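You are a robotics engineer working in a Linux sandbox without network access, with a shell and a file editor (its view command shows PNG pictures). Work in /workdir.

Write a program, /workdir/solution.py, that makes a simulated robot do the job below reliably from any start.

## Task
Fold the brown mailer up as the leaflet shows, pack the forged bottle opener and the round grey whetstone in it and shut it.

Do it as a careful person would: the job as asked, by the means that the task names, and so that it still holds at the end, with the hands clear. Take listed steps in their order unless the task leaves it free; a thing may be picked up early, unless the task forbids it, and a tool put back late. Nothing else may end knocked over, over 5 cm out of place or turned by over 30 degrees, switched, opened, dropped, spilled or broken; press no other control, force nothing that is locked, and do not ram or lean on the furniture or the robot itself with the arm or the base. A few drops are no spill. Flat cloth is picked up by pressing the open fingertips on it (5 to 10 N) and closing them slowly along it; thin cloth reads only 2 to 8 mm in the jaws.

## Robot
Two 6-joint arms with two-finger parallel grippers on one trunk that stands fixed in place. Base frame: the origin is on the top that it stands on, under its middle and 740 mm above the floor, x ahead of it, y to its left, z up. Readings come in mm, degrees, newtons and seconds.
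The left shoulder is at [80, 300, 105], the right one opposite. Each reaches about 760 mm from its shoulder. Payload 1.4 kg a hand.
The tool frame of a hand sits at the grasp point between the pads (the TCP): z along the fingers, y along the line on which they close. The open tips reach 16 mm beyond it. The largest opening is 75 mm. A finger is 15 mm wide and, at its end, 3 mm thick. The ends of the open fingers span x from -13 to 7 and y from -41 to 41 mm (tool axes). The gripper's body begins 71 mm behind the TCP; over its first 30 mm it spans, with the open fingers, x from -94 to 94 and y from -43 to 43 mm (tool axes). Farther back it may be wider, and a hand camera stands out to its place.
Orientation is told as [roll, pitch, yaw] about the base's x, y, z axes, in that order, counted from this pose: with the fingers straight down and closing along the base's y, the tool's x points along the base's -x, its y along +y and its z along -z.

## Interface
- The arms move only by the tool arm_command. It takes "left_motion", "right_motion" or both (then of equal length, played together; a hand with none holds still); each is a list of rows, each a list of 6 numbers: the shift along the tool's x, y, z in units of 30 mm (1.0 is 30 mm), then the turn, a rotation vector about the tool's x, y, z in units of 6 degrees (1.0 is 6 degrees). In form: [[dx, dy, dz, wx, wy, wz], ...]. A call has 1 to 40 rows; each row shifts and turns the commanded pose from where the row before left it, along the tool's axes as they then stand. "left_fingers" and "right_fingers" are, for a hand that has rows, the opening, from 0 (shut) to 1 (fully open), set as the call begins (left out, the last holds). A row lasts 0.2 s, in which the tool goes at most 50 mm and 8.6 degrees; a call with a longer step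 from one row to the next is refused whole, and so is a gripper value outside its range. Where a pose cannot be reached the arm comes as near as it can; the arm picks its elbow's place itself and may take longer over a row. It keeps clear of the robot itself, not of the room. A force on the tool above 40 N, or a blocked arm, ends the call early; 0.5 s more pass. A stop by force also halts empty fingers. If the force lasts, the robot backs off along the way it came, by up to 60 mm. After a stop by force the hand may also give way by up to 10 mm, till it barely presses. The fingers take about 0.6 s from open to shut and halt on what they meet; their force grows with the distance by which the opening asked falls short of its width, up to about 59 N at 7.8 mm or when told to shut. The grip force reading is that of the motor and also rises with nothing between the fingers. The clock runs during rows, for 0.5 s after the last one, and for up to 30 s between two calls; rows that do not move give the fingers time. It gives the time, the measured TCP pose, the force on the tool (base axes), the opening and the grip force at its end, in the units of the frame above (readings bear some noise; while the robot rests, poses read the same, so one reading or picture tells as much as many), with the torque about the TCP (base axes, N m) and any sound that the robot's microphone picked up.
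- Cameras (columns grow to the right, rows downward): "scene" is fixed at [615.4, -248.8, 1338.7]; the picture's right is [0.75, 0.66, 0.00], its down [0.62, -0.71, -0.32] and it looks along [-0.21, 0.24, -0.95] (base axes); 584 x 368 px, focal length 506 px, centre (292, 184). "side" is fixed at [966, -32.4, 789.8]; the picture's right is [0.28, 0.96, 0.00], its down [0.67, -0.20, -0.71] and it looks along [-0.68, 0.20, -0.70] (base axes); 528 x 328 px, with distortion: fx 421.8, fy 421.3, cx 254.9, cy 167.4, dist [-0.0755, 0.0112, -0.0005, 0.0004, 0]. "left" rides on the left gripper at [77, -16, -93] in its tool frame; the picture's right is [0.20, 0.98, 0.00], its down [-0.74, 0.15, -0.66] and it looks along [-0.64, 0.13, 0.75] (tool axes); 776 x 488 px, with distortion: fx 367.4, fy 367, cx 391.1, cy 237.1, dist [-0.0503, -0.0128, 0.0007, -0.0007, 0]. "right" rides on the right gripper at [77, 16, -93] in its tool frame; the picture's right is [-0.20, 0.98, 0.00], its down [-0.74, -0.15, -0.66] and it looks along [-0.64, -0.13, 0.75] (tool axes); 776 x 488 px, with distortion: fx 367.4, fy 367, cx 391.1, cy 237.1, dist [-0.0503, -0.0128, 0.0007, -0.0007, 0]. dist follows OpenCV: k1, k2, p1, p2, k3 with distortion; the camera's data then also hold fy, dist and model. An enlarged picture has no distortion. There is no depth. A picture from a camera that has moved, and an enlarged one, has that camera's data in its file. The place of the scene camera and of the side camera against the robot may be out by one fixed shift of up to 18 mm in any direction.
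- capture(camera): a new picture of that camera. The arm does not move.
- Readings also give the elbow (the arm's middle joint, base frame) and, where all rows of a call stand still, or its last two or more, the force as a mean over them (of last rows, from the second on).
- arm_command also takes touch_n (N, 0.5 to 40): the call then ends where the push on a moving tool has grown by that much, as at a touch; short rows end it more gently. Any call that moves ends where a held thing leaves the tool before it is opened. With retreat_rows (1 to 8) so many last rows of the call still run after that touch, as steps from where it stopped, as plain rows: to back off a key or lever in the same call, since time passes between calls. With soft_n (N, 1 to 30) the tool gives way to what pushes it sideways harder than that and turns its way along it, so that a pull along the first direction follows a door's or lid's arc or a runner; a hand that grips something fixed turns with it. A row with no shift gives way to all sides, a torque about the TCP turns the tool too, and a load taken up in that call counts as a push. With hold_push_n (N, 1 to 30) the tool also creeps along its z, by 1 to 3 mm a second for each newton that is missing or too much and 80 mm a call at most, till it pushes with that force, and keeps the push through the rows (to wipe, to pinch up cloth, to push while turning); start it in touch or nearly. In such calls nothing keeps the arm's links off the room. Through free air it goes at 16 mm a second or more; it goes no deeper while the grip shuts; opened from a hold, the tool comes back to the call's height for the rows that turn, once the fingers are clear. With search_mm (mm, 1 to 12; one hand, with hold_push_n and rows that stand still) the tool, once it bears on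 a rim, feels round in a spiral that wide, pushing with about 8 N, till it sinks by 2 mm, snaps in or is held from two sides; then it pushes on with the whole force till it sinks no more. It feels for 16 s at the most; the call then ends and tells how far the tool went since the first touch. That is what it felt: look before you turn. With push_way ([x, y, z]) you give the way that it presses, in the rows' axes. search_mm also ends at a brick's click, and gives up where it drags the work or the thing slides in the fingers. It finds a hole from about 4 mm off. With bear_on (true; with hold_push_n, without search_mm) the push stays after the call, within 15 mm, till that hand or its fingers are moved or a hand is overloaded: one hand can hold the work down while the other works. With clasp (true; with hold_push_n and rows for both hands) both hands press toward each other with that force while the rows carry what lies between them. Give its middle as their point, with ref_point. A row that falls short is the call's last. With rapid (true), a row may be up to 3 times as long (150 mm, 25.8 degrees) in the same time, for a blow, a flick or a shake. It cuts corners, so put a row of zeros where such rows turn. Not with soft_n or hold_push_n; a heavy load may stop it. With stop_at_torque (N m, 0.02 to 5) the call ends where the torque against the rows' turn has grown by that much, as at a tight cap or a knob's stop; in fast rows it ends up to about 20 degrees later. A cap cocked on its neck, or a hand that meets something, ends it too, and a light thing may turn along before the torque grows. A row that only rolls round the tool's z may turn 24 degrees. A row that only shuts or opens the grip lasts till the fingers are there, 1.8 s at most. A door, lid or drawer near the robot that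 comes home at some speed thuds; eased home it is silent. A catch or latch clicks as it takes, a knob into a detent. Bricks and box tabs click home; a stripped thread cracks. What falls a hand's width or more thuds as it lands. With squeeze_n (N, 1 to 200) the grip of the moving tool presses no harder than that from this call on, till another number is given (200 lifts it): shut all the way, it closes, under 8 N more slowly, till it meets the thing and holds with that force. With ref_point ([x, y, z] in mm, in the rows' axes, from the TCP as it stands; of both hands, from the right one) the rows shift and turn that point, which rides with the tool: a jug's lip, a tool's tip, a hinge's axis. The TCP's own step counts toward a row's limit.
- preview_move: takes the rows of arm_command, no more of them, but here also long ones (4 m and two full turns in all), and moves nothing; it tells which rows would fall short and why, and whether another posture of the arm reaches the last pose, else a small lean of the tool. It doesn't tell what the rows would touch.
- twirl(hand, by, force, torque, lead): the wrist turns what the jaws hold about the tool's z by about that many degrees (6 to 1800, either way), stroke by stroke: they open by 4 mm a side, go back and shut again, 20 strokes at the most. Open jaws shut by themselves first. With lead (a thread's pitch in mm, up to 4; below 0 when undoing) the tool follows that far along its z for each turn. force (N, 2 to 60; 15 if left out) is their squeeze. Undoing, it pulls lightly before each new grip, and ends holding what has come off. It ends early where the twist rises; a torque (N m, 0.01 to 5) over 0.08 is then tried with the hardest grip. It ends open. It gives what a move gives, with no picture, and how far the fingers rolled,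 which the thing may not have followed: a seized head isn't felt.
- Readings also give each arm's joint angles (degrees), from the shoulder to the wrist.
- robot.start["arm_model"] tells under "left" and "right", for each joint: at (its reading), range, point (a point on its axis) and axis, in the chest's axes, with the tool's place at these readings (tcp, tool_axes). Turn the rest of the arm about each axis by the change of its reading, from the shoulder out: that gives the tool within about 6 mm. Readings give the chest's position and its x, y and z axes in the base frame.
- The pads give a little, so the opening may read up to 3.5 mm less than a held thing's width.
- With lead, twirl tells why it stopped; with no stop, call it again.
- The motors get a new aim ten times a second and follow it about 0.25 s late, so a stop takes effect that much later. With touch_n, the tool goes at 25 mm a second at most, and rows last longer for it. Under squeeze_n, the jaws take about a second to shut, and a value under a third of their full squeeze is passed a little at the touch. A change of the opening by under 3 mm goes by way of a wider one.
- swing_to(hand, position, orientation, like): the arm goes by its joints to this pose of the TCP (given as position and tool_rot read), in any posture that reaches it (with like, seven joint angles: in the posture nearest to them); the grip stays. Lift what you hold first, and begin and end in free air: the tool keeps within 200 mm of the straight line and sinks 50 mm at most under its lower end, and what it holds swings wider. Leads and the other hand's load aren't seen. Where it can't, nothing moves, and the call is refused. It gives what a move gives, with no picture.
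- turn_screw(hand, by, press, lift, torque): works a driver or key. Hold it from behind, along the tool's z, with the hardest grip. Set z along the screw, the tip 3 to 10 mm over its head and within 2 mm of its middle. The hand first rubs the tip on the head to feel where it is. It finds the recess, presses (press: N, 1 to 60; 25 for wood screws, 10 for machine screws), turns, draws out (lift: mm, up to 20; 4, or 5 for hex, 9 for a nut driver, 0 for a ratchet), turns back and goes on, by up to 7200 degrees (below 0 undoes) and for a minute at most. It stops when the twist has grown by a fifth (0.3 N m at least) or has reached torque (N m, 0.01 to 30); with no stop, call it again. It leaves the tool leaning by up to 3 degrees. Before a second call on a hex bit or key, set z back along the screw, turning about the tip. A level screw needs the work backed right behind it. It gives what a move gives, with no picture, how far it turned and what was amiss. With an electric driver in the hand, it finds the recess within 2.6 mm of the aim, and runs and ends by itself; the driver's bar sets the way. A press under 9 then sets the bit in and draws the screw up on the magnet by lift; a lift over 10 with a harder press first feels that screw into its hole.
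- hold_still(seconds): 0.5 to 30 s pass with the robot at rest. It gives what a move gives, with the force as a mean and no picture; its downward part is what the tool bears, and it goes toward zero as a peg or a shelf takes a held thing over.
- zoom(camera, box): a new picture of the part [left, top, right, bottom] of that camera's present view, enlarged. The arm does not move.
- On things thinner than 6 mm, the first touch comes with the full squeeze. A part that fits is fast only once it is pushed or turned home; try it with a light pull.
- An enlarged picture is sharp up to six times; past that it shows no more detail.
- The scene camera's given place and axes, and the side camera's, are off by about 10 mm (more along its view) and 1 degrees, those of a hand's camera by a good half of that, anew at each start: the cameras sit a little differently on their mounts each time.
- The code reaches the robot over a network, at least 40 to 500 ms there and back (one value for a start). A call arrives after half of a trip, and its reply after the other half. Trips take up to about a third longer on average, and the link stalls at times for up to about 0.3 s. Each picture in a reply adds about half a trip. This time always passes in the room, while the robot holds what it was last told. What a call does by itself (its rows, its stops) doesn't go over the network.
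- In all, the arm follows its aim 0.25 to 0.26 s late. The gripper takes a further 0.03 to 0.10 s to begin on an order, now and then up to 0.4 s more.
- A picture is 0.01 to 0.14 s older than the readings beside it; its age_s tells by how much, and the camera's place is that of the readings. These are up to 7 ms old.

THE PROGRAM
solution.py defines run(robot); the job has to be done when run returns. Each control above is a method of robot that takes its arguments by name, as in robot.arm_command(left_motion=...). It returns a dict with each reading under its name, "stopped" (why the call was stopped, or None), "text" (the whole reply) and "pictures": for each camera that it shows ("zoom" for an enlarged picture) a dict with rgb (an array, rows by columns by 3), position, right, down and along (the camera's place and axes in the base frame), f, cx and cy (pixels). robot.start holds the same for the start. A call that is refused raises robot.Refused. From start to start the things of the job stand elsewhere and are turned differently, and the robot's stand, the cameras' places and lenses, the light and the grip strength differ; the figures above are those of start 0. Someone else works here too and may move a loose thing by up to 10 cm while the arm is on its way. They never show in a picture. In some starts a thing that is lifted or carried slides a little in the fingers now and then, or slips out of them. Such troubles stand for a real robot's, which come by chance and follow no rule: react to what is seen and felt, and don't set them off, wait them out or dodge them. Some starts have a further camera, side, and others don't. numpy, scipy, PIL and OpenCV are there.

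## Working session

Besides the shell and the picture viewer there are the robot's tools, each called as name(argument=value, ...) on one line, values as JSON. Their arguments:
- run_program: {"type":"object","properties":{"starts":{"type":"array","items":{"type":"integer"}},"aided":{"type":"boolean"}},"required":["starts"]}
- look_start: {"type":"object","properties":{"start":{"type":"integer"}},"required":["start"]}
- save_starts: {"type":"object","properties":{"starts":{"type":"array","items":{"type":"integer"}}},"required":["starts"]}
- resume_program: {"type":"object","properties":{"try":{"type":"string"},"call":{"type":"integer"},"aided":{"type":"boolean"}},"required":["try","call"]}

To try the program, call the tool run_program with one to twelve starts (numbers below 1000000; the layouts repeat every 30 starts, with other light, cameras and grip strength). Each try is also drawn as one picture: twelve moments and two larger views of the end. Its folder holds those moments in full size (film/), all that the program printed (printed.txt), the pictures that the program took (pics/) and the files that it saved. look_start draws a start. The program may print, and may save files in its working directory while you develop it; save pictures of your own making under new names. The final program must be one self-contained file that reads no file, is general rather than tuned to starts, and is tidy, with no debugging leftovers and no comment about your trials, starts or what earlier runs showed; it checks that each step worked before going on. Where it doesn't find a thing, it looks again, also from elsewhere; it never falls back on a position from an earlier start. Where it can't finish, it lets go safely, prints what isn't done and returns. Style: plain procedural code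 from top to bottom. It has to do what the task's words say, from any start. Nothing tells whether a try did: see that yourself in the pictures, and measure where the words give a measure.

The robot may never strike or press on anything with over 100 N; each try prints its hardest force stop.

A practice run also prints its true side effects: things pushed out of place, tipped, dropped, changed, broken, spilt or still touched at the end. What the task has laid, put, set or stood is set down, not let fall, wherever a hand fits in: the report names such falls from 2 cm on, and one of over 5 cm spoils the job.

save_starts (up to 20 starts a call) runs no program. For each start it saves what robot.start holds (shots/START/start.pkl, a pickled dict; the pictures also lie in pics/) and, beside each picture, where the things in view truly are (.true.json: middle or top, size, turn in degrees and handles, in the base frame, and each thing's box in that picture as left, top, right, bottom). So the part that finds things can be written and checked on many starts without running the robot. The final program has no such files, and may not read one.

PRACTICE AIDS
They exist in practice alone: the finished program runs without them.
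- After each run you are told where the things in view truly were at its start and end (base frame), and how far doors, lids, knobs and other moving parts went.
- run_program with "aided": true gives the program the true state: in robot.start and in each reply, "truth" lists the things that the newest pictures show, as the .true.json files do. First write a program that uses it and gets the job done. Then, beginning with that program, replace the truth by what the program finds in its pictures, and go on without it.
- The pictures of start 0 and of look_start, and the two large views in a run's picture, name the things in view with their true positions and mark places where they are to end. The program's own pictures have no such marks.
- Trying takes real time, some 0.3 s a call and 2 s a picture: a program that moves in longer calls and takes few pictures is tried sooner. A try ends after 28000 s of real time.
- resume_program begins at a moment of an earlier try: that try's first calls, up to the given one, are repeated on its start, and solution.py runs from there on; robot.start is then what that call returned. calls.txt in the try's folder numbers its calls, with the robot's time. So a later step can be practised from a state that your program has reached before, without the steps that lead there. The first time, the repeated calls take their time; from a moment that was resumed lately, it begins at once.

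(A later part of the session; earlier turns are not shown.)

```bash
cd /workdir && cat dev/find.py dev/job.py
```

```text
CARD_TINT = np.array([0.12, 0.17])


def robot_mask(pic, skip=None):
    """Where the robot stands in a picture."""
    limbs = [([10, 0, 0], [10, 0, 50], 55), ([10, 0, 0], [10, 0, 1000], 25)]
    for hand, s in SIDE.items():
        place, axes = forward(hand, joints_now(hand))
        foot, elbow, wrist = np.array([60, 300 * s, 0]), state["reply"][hand + "_elbow"], place - axes @ TOOL
        limbs += [(foot - [0, 70, 0], foot + [0, 70, 0], 45), (foot, foot + 130 * UP, 55), (foot + 105 * UP, elbow, 45)]
        if hand != skip:
            limbs += [(elbow, wrist, 55), (wrist, place - 80 * axes[:, 2], 75), (wrist, place, 45), (wrist, place + axes @ [87, 0, -105], 25)]
    mask = np.zeros(pic["rgb"].shape[:2], np.uint8)
    for a, b, radius in limbs:
        for (u, v), depth in zip(*project(pic, np.linspace(a, b, 24))):
            if depth > 100 and max(abs(u), abs(v)) < 3000:
                cv2.circle(mask, (int(u), int(v)), int(pic["f"] * radius / depth), 1, -1)
    return mask


def picture(camera):
    """A new picture with its camera in the base frame, and with a mask of the robot."""
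    if camera not in SIDE:
        pic = call("capture", camera=camera)["pictures"][camera]
        return {**pic, "mask": robot_mask(pic), "position": pic["position"] + state["shift"][camera]}
    pic = tool_view(camera)
    place, axes = forward(camera, joints_now(camera) + offsets(camera))
    pic = {**moved(pic, axes, place, np.zeros(3)), "mask": finger_mask(pic, width(camera))}
    pic["mask"] |= robot_mask(pic, camera)
    return pic


def from_above(pic, centre, half, cell, height):
    """A picture laid out on a level plane round a place: its tints, and where they are valid."""
    steps = np.arange(-int(half / cell), int(half / cell) + 1) * cell
    x, y = np.meshgrid(centre[0] + steps, centre[1] + steps)
    points = np.stack([x, y, np.full(x.shape, height)], -1)
    uv, depth = project(pic, points)
    rows, columns = pic["mask"].shape
    valid = (depth > 30) & (uv[..., 0] > 1) & (uv[..., 0] < columns - 2) & (uv[..., 1] > 1) & (uv[..., 1] < rows - 2)
    valid &= np.linalg.norm(points - pic["position"], axis=-1) < 4 * pic["position"][2]
    uv = np.clip(uv, -10, 2000)
    return sample(tint(cv2.GaussianBlur(pic["rgb"], (0, 0), 0.7)), uv), valid & (sample(pic["mask"], uv) == 0)


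def best_match(evidence, shape, centre, cell, yaws):
    """The place, turn and score at which a stencil fits a map of evidence best."""
    middle, best = (len(shape) - 1) / 2, (-np.inf, None)
    for yaw in yaws:
        stencil = cv2.warpAffine(shape, cv2.getRotationMatrix2D((middle, middle), -float(yaw), 1), shape.shape)
        scores = cv2.matchTemplate(evidence.astype(np.float32), stencil, cv2.TM_CCORR)
        _, score, _, at = cv2.minMaxLoc(scores)
        if score > best[0]:
            best = score, np.r_[centre[:2] + (np.array(at) - (len(scores) - 1) / 2) * cell, yaw]
    return best[1], best[0] / np.abs(shape).sum()


def find_mailer(pic, centre, reach, yaws):
    """The mailer's place and turn near a place, from its colour against the table, and how well it fits."""
    cell, half = 5.0, 300
    card, eye = np.zeros((int(2 * half / cell) + 1,) * 2, np.uint8), to_box(pic["position"])
    for name, turn, shift in zip(NAMES, *panel_frames(state["folds"])):
        corners = np.array([(x, y, CARD) for x, y in PANELS[name][3]]) @ turn.T + shift
        shadow = eye[:2] + (corners[:, :2] - eye[:2]) * (eye[2] - CARD) / (eye[2] - corners[:, 2:])
        cv2.fillConvexPoly(card, np.round((shadow + half) / cell).astype(np.int32), 1)
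    shape = card * np.where(cv2.erode(card, np.ones((13, 13))), 0.3, 1.0) - (cv2.dilate(card, np.ones((13, 13))) - card)
    colour, valid = from_above(pic, centre, half + reach, cell, CARD)
    if valid.sum() < 300:
        return None, 0.0
    bright = valid & (colour[..., 0] > np.percentile(colour[valid, 0], 85) - 0.45)
    counts = np.histogram2d(*colour[bright, 1:].T, bins=100, range=[[-0.3, 0.7]] * 2)[0]
    counts, (da, db) = cv2.GaussianBlur(counts, (0, 0), 2), np.round(CARD_TINT * 100).astype(int)
    pairs = counts[:-da, :-db] * counts[da:, db:]
    brown = np.array(np.unravel_index(pairs.argmax(), pairs.shape)) / 100 - 0.295 + CARD_TINT
    like = np.clip(3 - np.linalg.norm(colour[..., 1:] - brown, axis=-1) / 0.036, -1, 1)
    like[colour[..., 0] < np.median(colour[bright, 0]) - 0.8] = -0.3
    return best_match(like * valid, shape.astype(np.float32), np.array(centre, float), cell, yaws)


# The two things to pack.
OPENER, STONE = "bottle opener", "whetstone"


def ground_of(colour, valid):
    """Each cell's brightness and warmth against the table's, and which cells show table or card."""
    warmth = colour[..., 1] + colour[..., 2]
    bright = valid & (colour[..., 0] > np.percentile(colour[valid, 0], 80) - 0.4) & (colour[..., 1] > -0.1)
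    counts = cv2.GaussianBlur(np.histogram(warmth[bright], 150, (-0.5, 1))[0].astype(np.float32)[None], (0, 0), 2)[0]
    peak = np.argmax((counts > 0.4 * counts.max()) & (counts >= np.roll(counts, -1)))
    warmth = warmth - (peak / 100 - 0.495)
    light = colour[..., 0] - np.median(colour[bright & (np.abs(warmth) < 0.05), 0])
    return light, warmth


def find_thing(name, pic, centre, reach, cell):
    """A thing's place and turn near a place, and how well it fits: the opener is dark, the stone bluer than the table."""
    half = 85
    colour, valid = from_above(pic, centre, half + reach, cell, 8.5 if name == OPENER else 17)
    if valid.sum() * cell ** 2 < 8000:
        return None, 0.0
    light, warmth = ground_of(colour, valid)
    x, y = np.meshgrid(*[np.arange(-int(half / cell), int(half / cell) + 1) * cell] * 2)
    if name == OPENER:
        away = np.minimum(np.maximum(np.abs(x + 19) - 47, np.abs(y) - 8), np.abs(np.hypot(x - 45, y) - 17.5) - 3.5)
        evidence, gap, yaws = np.clip((-0.5 - light) / 0.2, -1, 1), 4, range(0, 360, 5)
        evidence[(evidence < 0) & ((warmth < -0.07) | (colour[..., 1] < -0.1))] = 0
    else:
        away, gap, yaws = np.hypot(x, y) - 26, 2, [0]
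        evidence = np.clip((-0.06 - warmth) / 0.03, -1, 1) * (light > (-0.7 if reach < 200 else -0.2))
    within, around = away < 0, (away > gap) & (away < gap + 12)
    shape = (within / within.sum() - around / around.sum()).astype(np.float32)
    return best_match(evidence * valid, shape, np.array(centre, float), cell, yaws)


def find_leaflet(pic):
    """The middle of the leaflet's lower edge, its turn, and how well it fits: rows of drawings on pale paper that leans back."""
    cell, reach, pad, centre, marks = 10.0, 80, 28, np.array([200.0, 0]), []
    drawings, margins = [(x, -1.3) for x in (-150, -120, -15, 15, 120, 150)], [(x, 2) for x in (-200, -68, 68, 200)]
    rows = [(-22, [(x, -1.5) for x in range(-180, 181, 60)])] + [(up, drawings + margins) for up in (42, 133, 218)]
    for up, row in rows + [(up, [(x, 0.5) for x in range(-180, 181, 60)]) for up in (8, 90, 176)]:
        colour, valid = from_above(pic, centre, (reach + pad) * cell, cell, max(up, 0) * 0.89)
        light, warmth = ground_of(colour, valid)
        paper = np.clip((light - 3 * warmth - 0.2) / 0.15, -1, 1) * valid
        marks += [(paper * weight, np.array([x, up * (0.45 if up > 0 else 1), 0])) for x, weight in row]
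    best = None, 0.0
    for yaw in range(0, 360, 4):
        shifts = [pad + np.round(spin(UP, yaw)[:2] @ point / cell).astype(int) for _, point in marks]
        scores = sum(paper[j:j + 2 * reach + 1, i:i + 2 * reach + 1] for (paper, _), (i, j) in zip(marks, shifts))
        j, i = np.unravel_index(scores.argmax(), scores.shape)
        best = max(best, (np.r_[centre + (np.array([i, j]) - reach) * cell, yaw], scores.max() / 70), key=lambda match: match[1])
    return best


# The mailer's place (x, y, yaw) while it is flat and once its walls are up, and where its middle stays while it is turned.
BENCH, STAND = np.array([230.0, 4, -90]), np.array([252.0, 4, -90])
TURNING_SPOT, MIDDLE = np.array([236.0, 4]), np.array([0, 40.0, 0])
ALOFT = [0, -5, 62, 70, 90, 0]
HAND = {1: "right", -1: "left"}
TAG = {1: "+", -1: "-"}
X, Y = np.array([1.0, 0, 0]), np.array([0, 1.0, 0])


def to_box(point):
    centre, frame = box_frame()
    return frame.T @ (np.array(point, float) - centre)


def hand_goal(hand):
    """Where the fingertips were last sent, in the box's frame."""
    place, axes = forward(hand, state["goal"][hand] + offsets(hand))
    return to_box(place + axes @ TIP)


def wrapped(degrees):
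    return (degrees + 180) % 360 - 180


def leaning(toward, tilt, camera):
    """Tool axes with the hand leaning that way from upright, and its camera on the given side."""
    return spin(np.cross(UP, toward), tilt) @ pointing(-UP, camera)


def posed(s, out, back, camera):
    """Tool axes of the hand on side s, leaning outward and toward the lid; its camera is outward (0) or in front (90)."""
    lean = np.array([s * out, back, 1e-9])
    return leaning(lean * [1, 1, 0] + 1e-9 * X, np.hypot(out, back), spin(UP, -s * camera) @ X * s)


def facing(hand, place, tilt=12, roll=60):
    """Tool axes at a place for a hand that leans toward its own shoulder, its camera rolled aside."""
    back = unit((to_box([60, 300 * SIDE[hand], 0]) - place) * [1, 1, 0])
    return leaning(back, tilt, spin(UP, roll * SIDE[hand]) @ back)


def both(waypoints, step=20, turn=6, **options):
    """Moves several hands at once along straight lines."""
    play({hand: trace(hand, way, step, turn) for hand, way in waypoints.items()}, **options)


def grip(hand, opening, squeeze=200, rest=2):
    play({hand: []}, {hand: opening}, rest, squeeze_n=squeeze)


def lift(*hands, by=40):
    """Takes the strain out of the arms where they stand, then lifts the hands."""
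    ways = {}
    for hand in hands:
        place, axes = hand_pose(hand)
        ways[hand] = [pose(place, axes, push=(0, 0, -4))] if state["extra"][hand].any() else []
        ways[hand] += [pose(place + 4 * UP, axes), pose(place + by * UP, axes)]
    both(ways, step=12)


def bear_down(spots, force):
    """Sets fingertips on the card: {hand: (place, axes)}."""
    both({hand: [pose(place + 12 * UP, axes)] for hand, (place, axes) in spots.items()})
    both({hand: [pose(place - UP, axes), pose(place - UP, axes, push=-force * UP)] for hand, (place, axes) in spots.items()}, step=5)


def rise():
    """Takes both hands straight up, above all that stands on the table, and ahead of their shoulders."""
    ways = {}
    for hand in SIDE:
        place, axes = hand_pose(hand)
        back = facing(hand, place, 0, 0)[:, 0]
        stations = [(z, spin(np.cross(UP, back), tilt) @ axes) for z, tilt in ((140, 8), (220, 24), (320, 44))]
        ways[hand] = [pose([*place[:2], z], leaned) for z, leaned in stations if place[2] < 200]
    both(ways, step=30)
    swing({hand: [ALOFT] for hand in SIDE})


def on_card(point, margin=14):
    ring = point[:2] + margin * np.array([(np.cos(a), np.sin(a)) for a in np.arange(12) * np.pi / 6] + [(0, 0)])
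    return np.any([inside(name, ring, 0.1) for name in NAMES], 0).all()


def slide(grips, goal):
    """Slides the flat mailer toward (x, y, yaw) under one fingertip or two: {hand: point of the card}."""
    force, creep = 8.0, 1.2
    bear_down({hand: (p, facing(hand, p)) for hand, p in grips.items()}, force)
    middle, angle = np.mean(list(grips.values()), 0), wrapped(goal[2] - state["belief"][2])
    shift = to_box([*goal[:2], 0] + spin(UP, goal[2]) @ middle) - middle
    count = int(max(np.linalg.norm(shift) / 14, abs(angle) / 4)) + 2
    ways = {}
    for hand, p in grips.items():
        path = [middle + t * shift + spin(UP, t * angle) @ (p - middle) - UP for t in np.linspace(0, creep, count + 1)]
        ways[hand] = [pose(b, facing(hand, b), push=force * (0.5 * unit(b - a + 1e-6) - UP)) for a, b in zip(path, path[1:])]
    both(ways, step=50, turn=30)
    lift(*grips)
    state["belief"][:3] = goal
    find_flat(grips)


def find_flat(hands):
    """Finds the flat mailer again near where it was thought to be, under these hands."""
    expected = state["belief"][:3].copy()
    for camera in ["scene", *hands]:
        found, _ = find_mailer(picture(camera), expected, 130, expected[2] + np.arange(-40, 41, 2))
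        if found is not None:
            state["belief"][:3] = found
            doubt(12, 3)
            if any(look(hand, reaches=WIDE, share=0.55) for hand in hands):
                if camera == "scene":
                    state["shift"][camera][:2] += state["belief"][:2] - found[:2]
                return
    raise Stuck("the mailer is not where it was expected")


def hover(grips):
    """Brings hands over points of the flat card, looks, and shuts the fingers."""
    known = {hand: hand in state["calibrated"] for hand in grips}
    travel({hand: [pose(p + 45 * UP, facing(hand, p))] for hand, p in grips.items()}, {hand: 0 if known[hand] else 75 for hand in grips})
    state["calibrated"] |= {hand for hand in grips if not known[hand] and find_mount(hand)}
    if not any([look(hand, reaches=WIDE, share=0.55) for hand in grips]):
        find_flat(grips)
    if not all(known.values()):
        play({hand: [] for hand in grips}, {hand: 0 for hand in grips}, 2)


def spot_for(yaw):
    """The mailer's place when its middle is on the turning spot."""
    return np.r_[TURNING_SPOT - (spin(UP, yaw) @ MIDDLE)[:2], yaw]


def elbow_room(hand, point):
    """How freely a hand works at a point: neither too near the robot nor too far from it."""
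    reach = np.linalg.norm(to_box([60, 300 * SIDE[hand], 0]) - point)
    return min(reach - 200, 520 - reach, np.linalg.norm(to_box([10, 0, 0]) - point) - 160, 60)


def good_spots(hand):
    """Points of the flat card at which a hand works freely, the best first. While its camera is unknown,
    its open fingertips should be seen against the card there."""
    def merit(point):
        axes = facing(hand, point)
        eye = point + 45 * UP + axes @ ([77, -16 * SIDE[hand], -93] - TIP)
        sights = [point + 45 * UP + side * 39 * axes[:, 1] - eye for side in (-1, 1)]
        backed = hand in state["calibrated"] or all(on_card(eye - sight * eye[2] / sight[2], 20) for sight in sights)
        return elbow_room(hand, point) - np.linalg.norm(point - MIDDLE) / 4 + 45 * backed

    points = [np.array([x, y, CARD]) for x in (-75, 0, 75) for y in (-85, -20, 40, 90, 160)]
    return sorted(points, key=merit, reverse=True)


def best_spots():
    """Each hand with its best point of the flat card, the freer hand first."""
    return sorted(((hand, good_spots(hand)[0]) for hand in SIDE), key=lambda spot: np.linalg.norm(spot[1] - MIDDLE) / 4 - elbow_room(*spot))


def place_mailer():
    """Slides the flat mailer in front of the robot and turns its lid away from it."""
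    for _ in range(12):
        miss = BENCH - state["belief"][:3]
        miss[2] = wrapped(miss[2])
        goal = spot_for(state["belief"][2])
        if np.linalg.norm(miss[:2]) < 14 and abs(miss[2]) < 4:
            return
        if np.linalg.norm(goal[:2] - state["belief"][:2]) > (35 if abs(miss[2]) > 20 else 65):
            hand, point = best_spots()[0]
            grips = {hand: point}
            swing({other: [ALOFT] for other in SIDE if other != hand})
        elif abs(miss[2]) > 20:
            stroke = miss[2] / np.ceil((abs(miss[2]) - 8) / 55)
            across = spin(UP, 90 - 0.58 * stroke - state["belief"][2]) @ X * 125
            middles = sorted((np.array([x, y, CARD]) for x in range(-40, 41, 5) for y in range(-10, 81, 5)), key=lambda p: np.linalg.norm(p - MIDDLE))
            middle = next(p for p in middles if on_card(p + across) and on_card(p - across))
            grips, goal = {"left": middle + across, "right": middle - across}, spot_for(state["belief"][2] + stroke)
        else:
            grips, goal = {HAND[s]: np.array([128.0 * s, 35, CARD]) for s in HAND}, BENCH
        hover(grips)
        slide(grips, goal)
        say("slid")
    raise Stuck("the mailer would not slide into place")


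def fold(name):
    return state["folds"].get(name, 0.0)


def on_panel(name, folds, x, y, off=0.0):
    """The point that lies that far off a panel's outer face, and the panel's axes, at these folds."""
    turns, shifts = panel_frames({**state["folds"], **folds})
    i = NAMES.index(name)
    return turns[i] @ [x, y, -off] + shifts[i], turns[i]


def prise():
    """Lifts the front wall off the table: one finger pins the base, the other holds the wall's edge by friction."""
    hand, flat, length, peak = "right", leaning(X, 12, X), 58.6, 58
    side, inset, level, skew = np.sign(flat[1, 1]), 12.0, CARD, 0.0

    def rolled(roll, opening, back=0, force=0):
        axes = spin(-X, roll + skew) @ flat
        return pose([45, inset - 52.5, level - 1] - back * axes[:, 2], axes, TIP + side * opening / 2 * Y, -force * UP)

    def edge(angle):
        run, rise = inset + length * np.cos(np.radians(angle)), length * np.sin(np.radians(angle))
        return np.hypot(run, rise), np.degrees(np.arctan2(rise, run))

    def touched(roll, finger):
        move(hand, [rolled(roll, 75, 3), rolled(roll, 75), rolled(roll, 75, 0, 10)], step=5, turn=3, rest=1)
        return hand_pose(hand, TIP + finger * side * 38.5 * Y)[0][2]

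    if fold("front") >= 19:
        return
    swing({"left": [ALOFT]})
    travel({hand: [rolled(-2, 75, 70), rolled(-2, 75, 25)]}, {hand: 75})
    see(hand, {"front": 8})
    for attempt in range(6):
        angle = max(fold("front"), 0)
        if angle >= 19:
            say("prised", hand)
            return
        inset = np.sqrt(70.5 ** 2 - (length * np.sin(np.radians(angle))) ** 2) - length * np.cos(np.radians(angle))
        (span, slope), (end_span, end_slope) = edge(angle), edge(peak)
        start = max(slope - 10, -2.5 - 0.5 * (attempt % 2))
        end, narrow = start + end_slope - slope, np.cos(np.radians(slope - start))
        move(hand, [rolled(start, 75, 25), rolled(start, 75, 8)], step=10)
        see(hand, {"front": 8})
        if angle < 3:
            table, card = touched(-8, -1), touched(4, 1)
            level, skew = card, np.degrees((table - card + CARD) / 77)
            print("   touched", round(table, 1), round(card, 1), round(skew, 1))
            move(hand, [rolled(start, 75, 4)])
        move(hand, [rolled(start, 75), rolled(start, 75, 0, 13)], step=5)
        say("  landed %.1f" % start, hand)
        move(hand, [rolled(start, span * narrow, 0, 13)], 45, rest=7, squeeze_n=11)
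        say("  pinched %.1f" % (span * narrow), hand)
        move(hand, [rolled(start, span * narrow, 0, 22)], 45, rest=1, squeeze_n=15)
        say("  pinched %.1f" % (span * narrow), hand)
        move(hand, [rolled(start + k * (end - start), (span + k * k * (end_span - span)) * narrow, 0, 22) for k in (0.25, 0.5, 0.75, 1)], turn=2.5, rest=5)
        say("  rolled %.1f" % (end_span * narrow), hand)
        move(hand, [rolled(end, 75, 0, 15)], 75, rest=1, squeeze_n=200)
        move(hand, [rolled(end, 75, -1, 3), rolled(end - 10, 75, 25)], step=10)
        doubt(2, 1)
        state["folds"]["front"] = max(fold("front"), 14)
        see(hand, {"front": 12})
    if fold("front") < 15:
        raise Stuck("the front wall would not come off the table")
```

```bash
cd /workdir && cat dev/fold.py
```

```text
def porch(s, camera=45):
    """Where the hand on side s waits and looks, clear of the flaps."""
    return pose([190 * s, -5, 95], posed(s, 18, -8, camera))


def withdraw(s, shift, *way, end=True):
    """Takes a hand off the card by a shift, then along that way to its porch."""
    hand = HAND[s]
    place, axes = hand_pose(hand)
    ease = [pose(place, axes, push=-3 * UP), pose(place + 3 * UP, axes)] if state["extra"][hand].any() else []
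    move(hand, ease + [pose(place + shift, axes), *way] + [porch(s)] * end, step=25, turn=8)


def hold(s, place, axes, force=16, way=(), up=70, loose=None, opening=0, slant=(0, 0, 0)):
    """Presses the mailer on the table with a hand's fingertips."""
    place = np.array(place, float)
    move(HAND[s], [*way, pose(place + up * UP, axes), pose(place + 22 * UP, axes)], opening, step=25, turn=8)
    doubt(3, 1.5)
    look(HAND[s], loose)
    move(HAND[s], [pose(place + 5 * UP, axes), pose(place - UP, axes)] + [pose(place - UP, axes, push=k * force * (slant - UP)) for k in (0.4, 0.7, 1)], step=8)


def behind_front(angle, out, push=0.0, away=0.0, up=0.0, opening=40, x=25):
    """The right hand's nearer finger on the front wall: at its edge while it is low, then on its outer face."""
    axes = spin(X, 15) @ posed(1, out, 0, 0)
    depth = np.clip(58.6 * np.sin(np.radians(angle)) - 4, 4, 15) if angle < 75 else 0
    inset = np.interp(angle, (75, 95, 120, 140), (14, 11, 11, 14), left=0)
    place = on_panel("front", {"front": angle}, x, inset - 111.1)[0]
    point = [0, -np.sign(axes[1, 1]) * opening / 2, 16 - depth]
    return pose(place - away * Y + up * UP, axes, point, push * spin(-X, angle - 90 if angle > 90 else -(90 - angle) / 3) @ Y)


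def grasp_front():
    """Draws the front wall upright and takes it between the right hand's fingers."""
    angle = fold("front")
    move("right", [behind_front(angle, 30, away=12, up=60), behind_front(angle, 30, away=12, up=14)], 40)
    doubt(2, 1)
    see("right", {"front": 5})
    angle = fold("front")
    move("right", [behind_front(angle, 30, away=9), behind_front(angle, 30, 1)], step=6); say("met", "right")
    for angles in (np.arange(angle, 50, 8), (54, 64, 74, 88)):
        move("right", [behind_front(a, 24 + a / 4, 2.5) for a in angles], step=6); say("drawn", "right")
    move("right", [behind_front(88, 46, opening=12)], 12)
    move("right", [cranked(0, -10)], step=10)
    grip("right", 0); say("gripped", "right")
    if width("right") < 1:
        raise Stuck("the front wall is not between the fingers")
    state["folds"]["front"] = 80


def cranked(back, roll, press=0.0, drive=0.0, away=0.0):
    """The right hand on the front wall, with the base swung up about the back crease; it rolls as far as it can."""
    axes = posed(1, 48, 0, 0)
    for short, less in product(range(0, 20, 2), range(25)):
        base, turn = spin(-X, back - short), spin(-X, roll - less)
        place = [25, 52.5, CARD / 2] + base @ Y * -105 + turn @ (32 * UP - away * axes[:, 2])
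        waypoint = pose(place, turn @ axes, push=base @ (press * Y + drive * UP))
        if solve("right", waypoint)[2] > 1.5:
            break
    return waypoint


def raise_front():
    """Folds the front wall well past upright with a fingertip, so that it stays standing."""
    def behind(angle, push=0.0, away=0.0, up=0.0):
        return behind_front(angle, 34, push, away, up, x=16)

    angle = fold("front")
    move("right", [behind(angle, away=12, up=40), behind(angle, away=8)], 40)
    move("right", [behind(a, 2 if a < 70 else 2.8) for a in np.arange(angle, 130, 10)] + [behind(142, 4)], step=10); say("over", "right"); shot("front", (500, -100, 200))
    call("hold_still", seconds=12)
    move("right", [behind(a) for a in (125, 100, 70)] + [behind(70, away=6, up=40)], step=15)
    state["folds"]["front"] = 78
    confirm("right", "front", 58, {}); say("front", "right")


def hold_floor(**options):
    """The left hand presses two fingertips on the floor, slanting toward the front wall."""
    hold(-1, [-54, 22, CARD], posed(-1, 34, 0, 0), 20, up=90, opening=30, slant=-0.16 * Y, **options)


def raise_back():
    """Creases the back wall: with it flat on the table, the base is swung right over it by the front wall."""
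    withdraw(-1, [-20, 20, 30], end=False)
    state["belief"][:3] = BENCH - [40, 0, 0]
    move("right", [cranked(0, 4, 0, -1)], step=10); say("nearer", "right")
    state["folds"]["front"] = 94
    doubt(4, 2)
    hold(-1, [-50, 82, CARD], posed(-1, 33, 28, 8), 16, up=30)
    move("right", [cranked(back, 4 + back / 5, back / 18, 0.5 + back / 40) for back in range(8, 109, 10)], step=14); say("cranked", "right", "left"); shot("cranked", (500, -100, 200))
    withdraw(-1, [-25, 22, 15], pose([-215, 140, 80], posed(-1, 30, 15, 8)), pose([-260, 110, 130], posed(-1, 25, 0, 8)), end=False); say("left", "right")
    for back, roll in ((120, 32), (132, 39), (143, 45)):
        move("right", [cranked(back, roll, 5, back / 32)], step=12); say("over", "right")
    move("right", [cranked(150, 45, 5, 7)], step=12); say("over", "right")
    call("hold_still", seconds=25)
    move("right", [cranked(back, 4 + back / 4.5) for back in (126, 110, 90, 70, 50, 30, 15, 0)], step=16); say("flat", "right"); shot("flat", (500, -100, 200))
    state["folds"]["back"] = 72


def raise_walls():
    travel({HAND[s]: [porch(s)] for s in HAND}, {"left": 0})
    if fold("back") < 55:
        hold(-1, [0, 25, CARD], posed(-1, 34, 12, 0))
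        grasp_front()
        raise_back()
    else:
        hold_floor()
        grasp_front()
        withdraw(-1, [-20, 0, 70])
    state["belief"][:3] = BENCH
    move("right", [cranked(0, -10, 0, -1)], step=10)
    state["folds"]["front"] = 80
    doubt(6, 2)
    hold_floor(way=[porch(-1)], loose={"back": 8, "lid": 4})
    grip("right", 30)
    move("right", [cranked(0, -12, away=65)]); say("free")
    state["folds"]["front"] = 45
    confirm("right", "back", 55, {"front": 10}); say("free"); shot("free", (500, -100, 200))
    raise_front()
    withdraw(-1, [-20, 0, 70])
    move("right", [porch(1)], step=25, turn=8)


def fold_ear(s, wall):
    """Sweeps an ear far round with a fingertip, so that it stays turned in."""
    hand, name, sy = HAND[s], wall + " ear" + TAG[s], 1 if wall == "back" else -1
    stance = {"front": [(42, -13, 110), (44, -13, 110), (46, -13, 110), (48, -13, 112), (48, -13, 115)],
              "back": [(60, 0, 80), (58, -10, 95), (54, -18, 112), (50, -25, 125), (45, -28, 133)]}[wall]

    def behind(angle, off=3.0, push=0.0, shift=(0, 0, 0)):
        place, panel = on_panel(name, {name: angle}, s * 129, sy * 74.5, off)
        axes = posed(s, *[np.interp(angle, (0, 35, 70, 105, 140), values) for values in zip(*stance)])
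        return pose(place + np.array(shift) * [s, 1, 1], axes, push=push * panel[:, 2])

    move(hand, [pose([195 * s, sy * 45, 70], behind(0)[1]), behind(0, 18, 0, (42, 0, 26))], 0, step=25, turn=8)
    doubt(2, 1)
    see(hand, {wall: 4, name: 4})
    move(hand, [behind(0, 16)] + [behind(a, 3, 1.2) for a in range(0, 131, 15)] + [behind(142, 3, 1.6)], step=12, rest=15); say("swept", hand); shot(name, (400 * s, -200, 300))
    move(hand, [behind(a, 4) for a in (125, 100, 75)] + [behind(60, 10), behind(60, 14, 0, (30, 0, 25))], step=14)
    state["folds"][name] = 78
    confirm(hand, name, 62, {wall: 6}); say("ear", hand)


def fold_ears(s):
    hold(-s, [-12 * s, 0, CARD], posed(-s, 32, -4, 0), up=90)
    for wall in ("front", "back"):
        if fold(wall + " ear" + TAG[s]) < 62:
            fold_ear(s, wall)
    move(HAND[s], [porch(s)], step=25, turn=8)
    withdraw(-s, [-35 * s, 0, 85])


def on_wall(s, tip=0.0, press=0.0, away=0.0):
    """The hand on side s with the front wall between its fingers, and the mailer tipped toward that side."""
    axes = spin(X, 90 - fold("front")) @ posed(s, 33, 0, 0)
    place = on_panel("front", {}, 38 * s, -84.5, -CARD / 2)[0] - away * axes[:, 2]
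    edge, turn = X * 99 * s, spin(s * Y, tip)
    return pose(edge + turn @ (place - edge), turn @ axes, push=-press * UP)


def grasp_wall(s, least, aside=0):
    """The hand on side s takes the front wall, holds it at least that steep, and slides the mailer
    to its stand, or that far along its length from there."""
    hand = HAND[s]
    move(hand, [pose([110 * s, -60, 120], posed(s, 30, -8, 10)), on_wall(s, away=58)], 36, step=25, turn=8)
    doubt(3, 1.5)
    see(hand, {"front": 8})
    move(hand, [on_wall(s)], step=10)
    grip(hand, 0); say("holding", hand)
    if not 1 < width(hand) < 8:
        raise Stuck("the front wall is not between the fingers")
    state["folds"]["front"] = max(fold("front"), least)
    state["belief"][:3] = STAND - [0, aside, 0]
    move(hand, [on_wall(s, press=1)], step=10, turn=3)
    follow(hand, on_wall(s)[0][0])
    doubt(4, 2)


def let_go_wall(s, *angles):
    """Takes the strain off the front wall, lets it back to these angles and opens the fingers."""
    for angle in (fold("front"), *angles):
        state["folds"]["front"] = angle
        move(HAND[s], [on_wall(s)], rest=1)
    grip(HAND[s], 20)
    move(HAND[s], [on_wall(s, away=60)], step=15)


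def follow(hand, x):
    """The mailer has gone along its length with this hand, which is at x on it."""
    state["belief"][:2] += (hand_pose(hand)[0][0] - x) * box_frame()[1][:2, 0]


def press_ears(s):
    """Presses both ears on side s down with the two fingertips, which holds the front and back walls upright."""
    hand, ears = HAND[s], {"front ear" + TAG[s]: -1, "back ear" + TAG[s]: 1}
    loose = {"front": 4, "back": 3, **dict.fromkeys(ears, 8)}

    def astride(walls, up=0.0, force=0.0):
        front, back = (on_panel(name, walls, 132.2 * s, 99.4 * sy, -CARD / 2)[0] for name, sy in ears.items())
        across = unit(back - front)
        axes = pointing(np.cross(across, np.cross(posed(s, 25, 0, 0)[:, 2], across)), s * np.cross(across, UP))
        return pose((front + back) / 2 + up * UP, axes, push=-force * UP), np.linalg.norm(back - front) - 3

    for _ in range(3):
        for up in (50, 14):
            waypoint, opening = astride({}, up)
            move(hand, [waypoint], opening)
            doubt(2, 1)
            look(hand, loose)
        waypoint, opening = astride({})
        move(hand, [astride({}, 5)[0], waypoint, astride({}, 0, 5)[0]], opening, step=5); say("landed", hand)
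        for t in (0.5, 1):
            waypoint, opening = astride({name: fold(name) + t * (goal - fold(name)) for name, goal in zip(loose, (93, 93, 90, 90))}, 0, 7)
            move(hand, [waypoint], opening, step=3, squeeze_n=8); say("pressed", hand)
        if (hand_pose(hand)[0] - hand_goal(hand))[2] > -7:
            state["folds"].update(front=90, back=90)
            return
        lift(hand, by=45)
    raise Stuck("the fingers slid off the ears")


def over_side(s, at, outer, curl, out, front, opening, push=0.0, off=2.0):
    """The hand on side s with its inner fingertip on the side flap, that far from the mailer's middle;
    with an opening below zero it is the outer fingertip."""
    tag, top = TAG[s], min(curl * 0.5, 60)
    folds = {"outer" + tag: outer, "top" + tag: top, "inner" + tag: curl - top}
    place, panel = on_panel(("outer" if at < 160 else "inner") + tag, folds, at * s, -5, off)
    axes = posed(s, out, -front, 90)
    return pose(place, axes, TIP + Y * np.sign(-s * axes[0, 1]) * opening / 2, push * panel[:, 2])


def lift_flat_side(s):
    """One hand tips the mailer, so that the other gets a finger under the side flap and raises it. Gives the way over the top."""
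    hand, holder = HAND[s], HAND[-s]
    start, before = over_side(s, 153, 33, 0, 50, 0, 24), hand_pose(holder)[0][0]
    move(holder, [on_wall(-s, tip=23)], turn=4); say("tipped", holder)
    move(hand, [pose([215 * s, -5, 45], *start[1:3]), start], step=15); shot("under", (0, -500, 200))
    move(holder, [on_wall(-s), on_wall(-s, press=16)], turn=4); say("lowered", hand, holder); shot("lowered", (0, -500, 200))
    follow(holder, before)
    rows = ((153, 48, 0, 48, 2), (153, 62, 0, 45, 5), (153, 76, 0, 42, 8))
    move(hand, [over_side(s, *row, 24, 1.5) for row in rows], step=8); say("raised", hand); shot("raised", (0, -500, 200))
    rows = ((170, 80, 6, 38, 11), (184, 88, 22, 34, 14), (194, 92, 46, 32, 16), (194, 94, 70, 28, 21), (194, 94, 96, 26, 26))
    return [over_side(s, *row, 60, 1.2) for row in rows] + [over_side(s, 194, 92, 102, 24, 27, 48, 1.5)]


def lift_creased_side(s):
    """Raises a side flap that is curled already, with the outer finger. Gives the way over the top."""
    move(HAND[-s], [on_wall(-s, press=16)])
    way = [over_side(s, 138, 50, 0, 50, 4, -72, off=14)] + [over_side(s, 138, outer, 0, 48, 8, -72, 1) for outer in (52, 64, 76)]
    move(HAND[s], [pose([200 * s, -5, 45], *way[0][1:3]), *way], 72, step=9); say("raised", HAND[s]); shot("raised", (0, -500, 200))
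    return [over_side(s, 138, 91, 0, *row, 1.5) for row in ((48, 10, -60), (38, 18, -60), (30, 25, -60), (28, 27, -48))]


def raise_side(s):
    """One hand holds the front wall, while the other sweeps the side flap up and over the ears and keeps it there."""
    hand, holder = HAND[s], HAND[-s]
    grasp_wall(-s, 77 if s == 1 else 83, -s * 30)
    move(hand, [pose([250 * s, 5, 80], posed(s, 42, 0, 90))], 24, step=25, turn=8)
    look(hand, {"back": 5}); say("shifted", hand, holder)
    *way, last = lift_creased_side(s) if fold("top" + TAG[s]) + fold("inner" + TAG[s]) > 50 else lift_flat_side(s)
    state["folds"]["front"] = 92
    move(holder, [on_wall(-s, press=16)])
    move(hand, way, 60, step=9); say("over", hand, holder); shot("over", (0, -500, 200))
    if s * (hand_pose(hand)[0] - hand_goal(hand))[0] > 14:
        raise Stuck("the finger did not get under the side flap")
    move(hand, [last], 48, step=8); say("caught", hand, holder)
    let_go_wall(-s, 83)
    state["folds"].update({name + TAG[s]: angle for name, angle in (("outer", 88), ("top", 70), ("inner", 32), ("front ear", 90), ("back ear", 90))})
    shot("caught", (200, -500, 200)); mark("over" + TAG[s])


def roll_side(s):
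    """Pinches the inner side wall down over the ears. Rolling the shut fingers outward lifts its tabs
    over the floor; rolling them inward drives the tabs into their slots."""
    hand, tag = HAND[s], TAG[s]

    def rolled(out, force=0.0, up=0.0):
        return pose(place + up * UP, posed(s, out, -27, 90), push=-force * UP)

    state["clicks"] = 0
    for curl, out, opening in ((116, 19, 41), (132, 8, 35), (146, -4, 30), (152, -13, 27)):
        move(hand, [over_side(s, 192, 90, curl, out, 27, opening, off=0)], opening, step=8, rest=1, squeeze_n=30); say("pinch", hand); fine(tag)
        follow(hand, hand_goal(hand)[0])
    place = hand_pose(hand)[0] + 3 * s * X + 2 * UP
    for again in range(3):
        if again:
            move(hand, [rolled(-13)], 28, rest=1)
            place = np.array([place[0] - s, -3, 41])
            move(hand, [rolled(-13)], step=4); say("deeper", hand); fine(tag)
        move(hand, [rolled(-13, 3 * again)], 0, rest=2); say("shut", hand); fine(tag)
        for out in (-7, -2, 3, 8, 13):
            move(hand, [rolled(out)], turn=1); say("roll", hand); fine(tag)
            if width(hand) < 9.7:
                break
        if width(hand) < 7.5:
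            raise Stuck("the side wall is not between the fingers")
        place = hand_pose(hand)[0]
        for out in (-9, -13, -17, -21):
            move(hand, [rolled(out, 8)], turn=1); say("back", hand); fine(tag)
            if state["clicks"] > 1:
                break
        if state["clicks"]:
            break
    move(hand, [rolled(-8)], 26, rest=1, squeeze_n=200); say("opened", hand); fine(tag)
    if not state["clicks"]:
        raise Stuck("the side wall's tabs did not click")
    state["locked"].add(s)
    state["folds"].update({name + tag: 90 for name in ("outer", "top", "inner", "front ear", "back ear")}, front=84, back=85)
    mark("rolled" + tag)
    follow(hand, 95.5 * s + hand_pose(hand)[0][0] - place[0])


def square_side(s):
    """Presses the top of a locked side wall level."""
    hand, axes = HAND[s], posed(s, 0, -27, 90)
    move(hand, [pose([94 * s, -5, 76], axes)], step=10)
    for x in (94 * s, 91.5 * s):
        move(hand, [pose([x, -5, 71], axes)], 0, rest=2)
        move(hand, [pose([x, -5, 62], axes, push=-force * UP) for force in (0, 6, 11, 15)], step=4); say("home", hand); fine(TAG[s])
        lift(hand, by=8)


def close_side(s):
    """Folds a side flap up, over the ears and down, till its two tabs click into the floor."""
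    if s in state["locked"]:
        return
    raise_side(s)
    kept = state["belief"][:3].copy()
    if s == 1:
        press_ears(-s)
    else:
        hold(-s, [-95 * s, -18, 62], posed(-s, 43, -16, 90), 12, up=50)
    state["belief"][:3] = kept
    mark("pressed" + TAG[s])
    roll_side(s)
    square_side(s)
    withdraw(s, [15 * s, -10, 40])
    withdraw(-s, [-10 * s, 0, 40])
    doubt(5, 2)
    see(HAND[s], {"front": 6, "back": 6}); say("side"); shot("side", (0, -500, 300)); fine(TAG[s])
```

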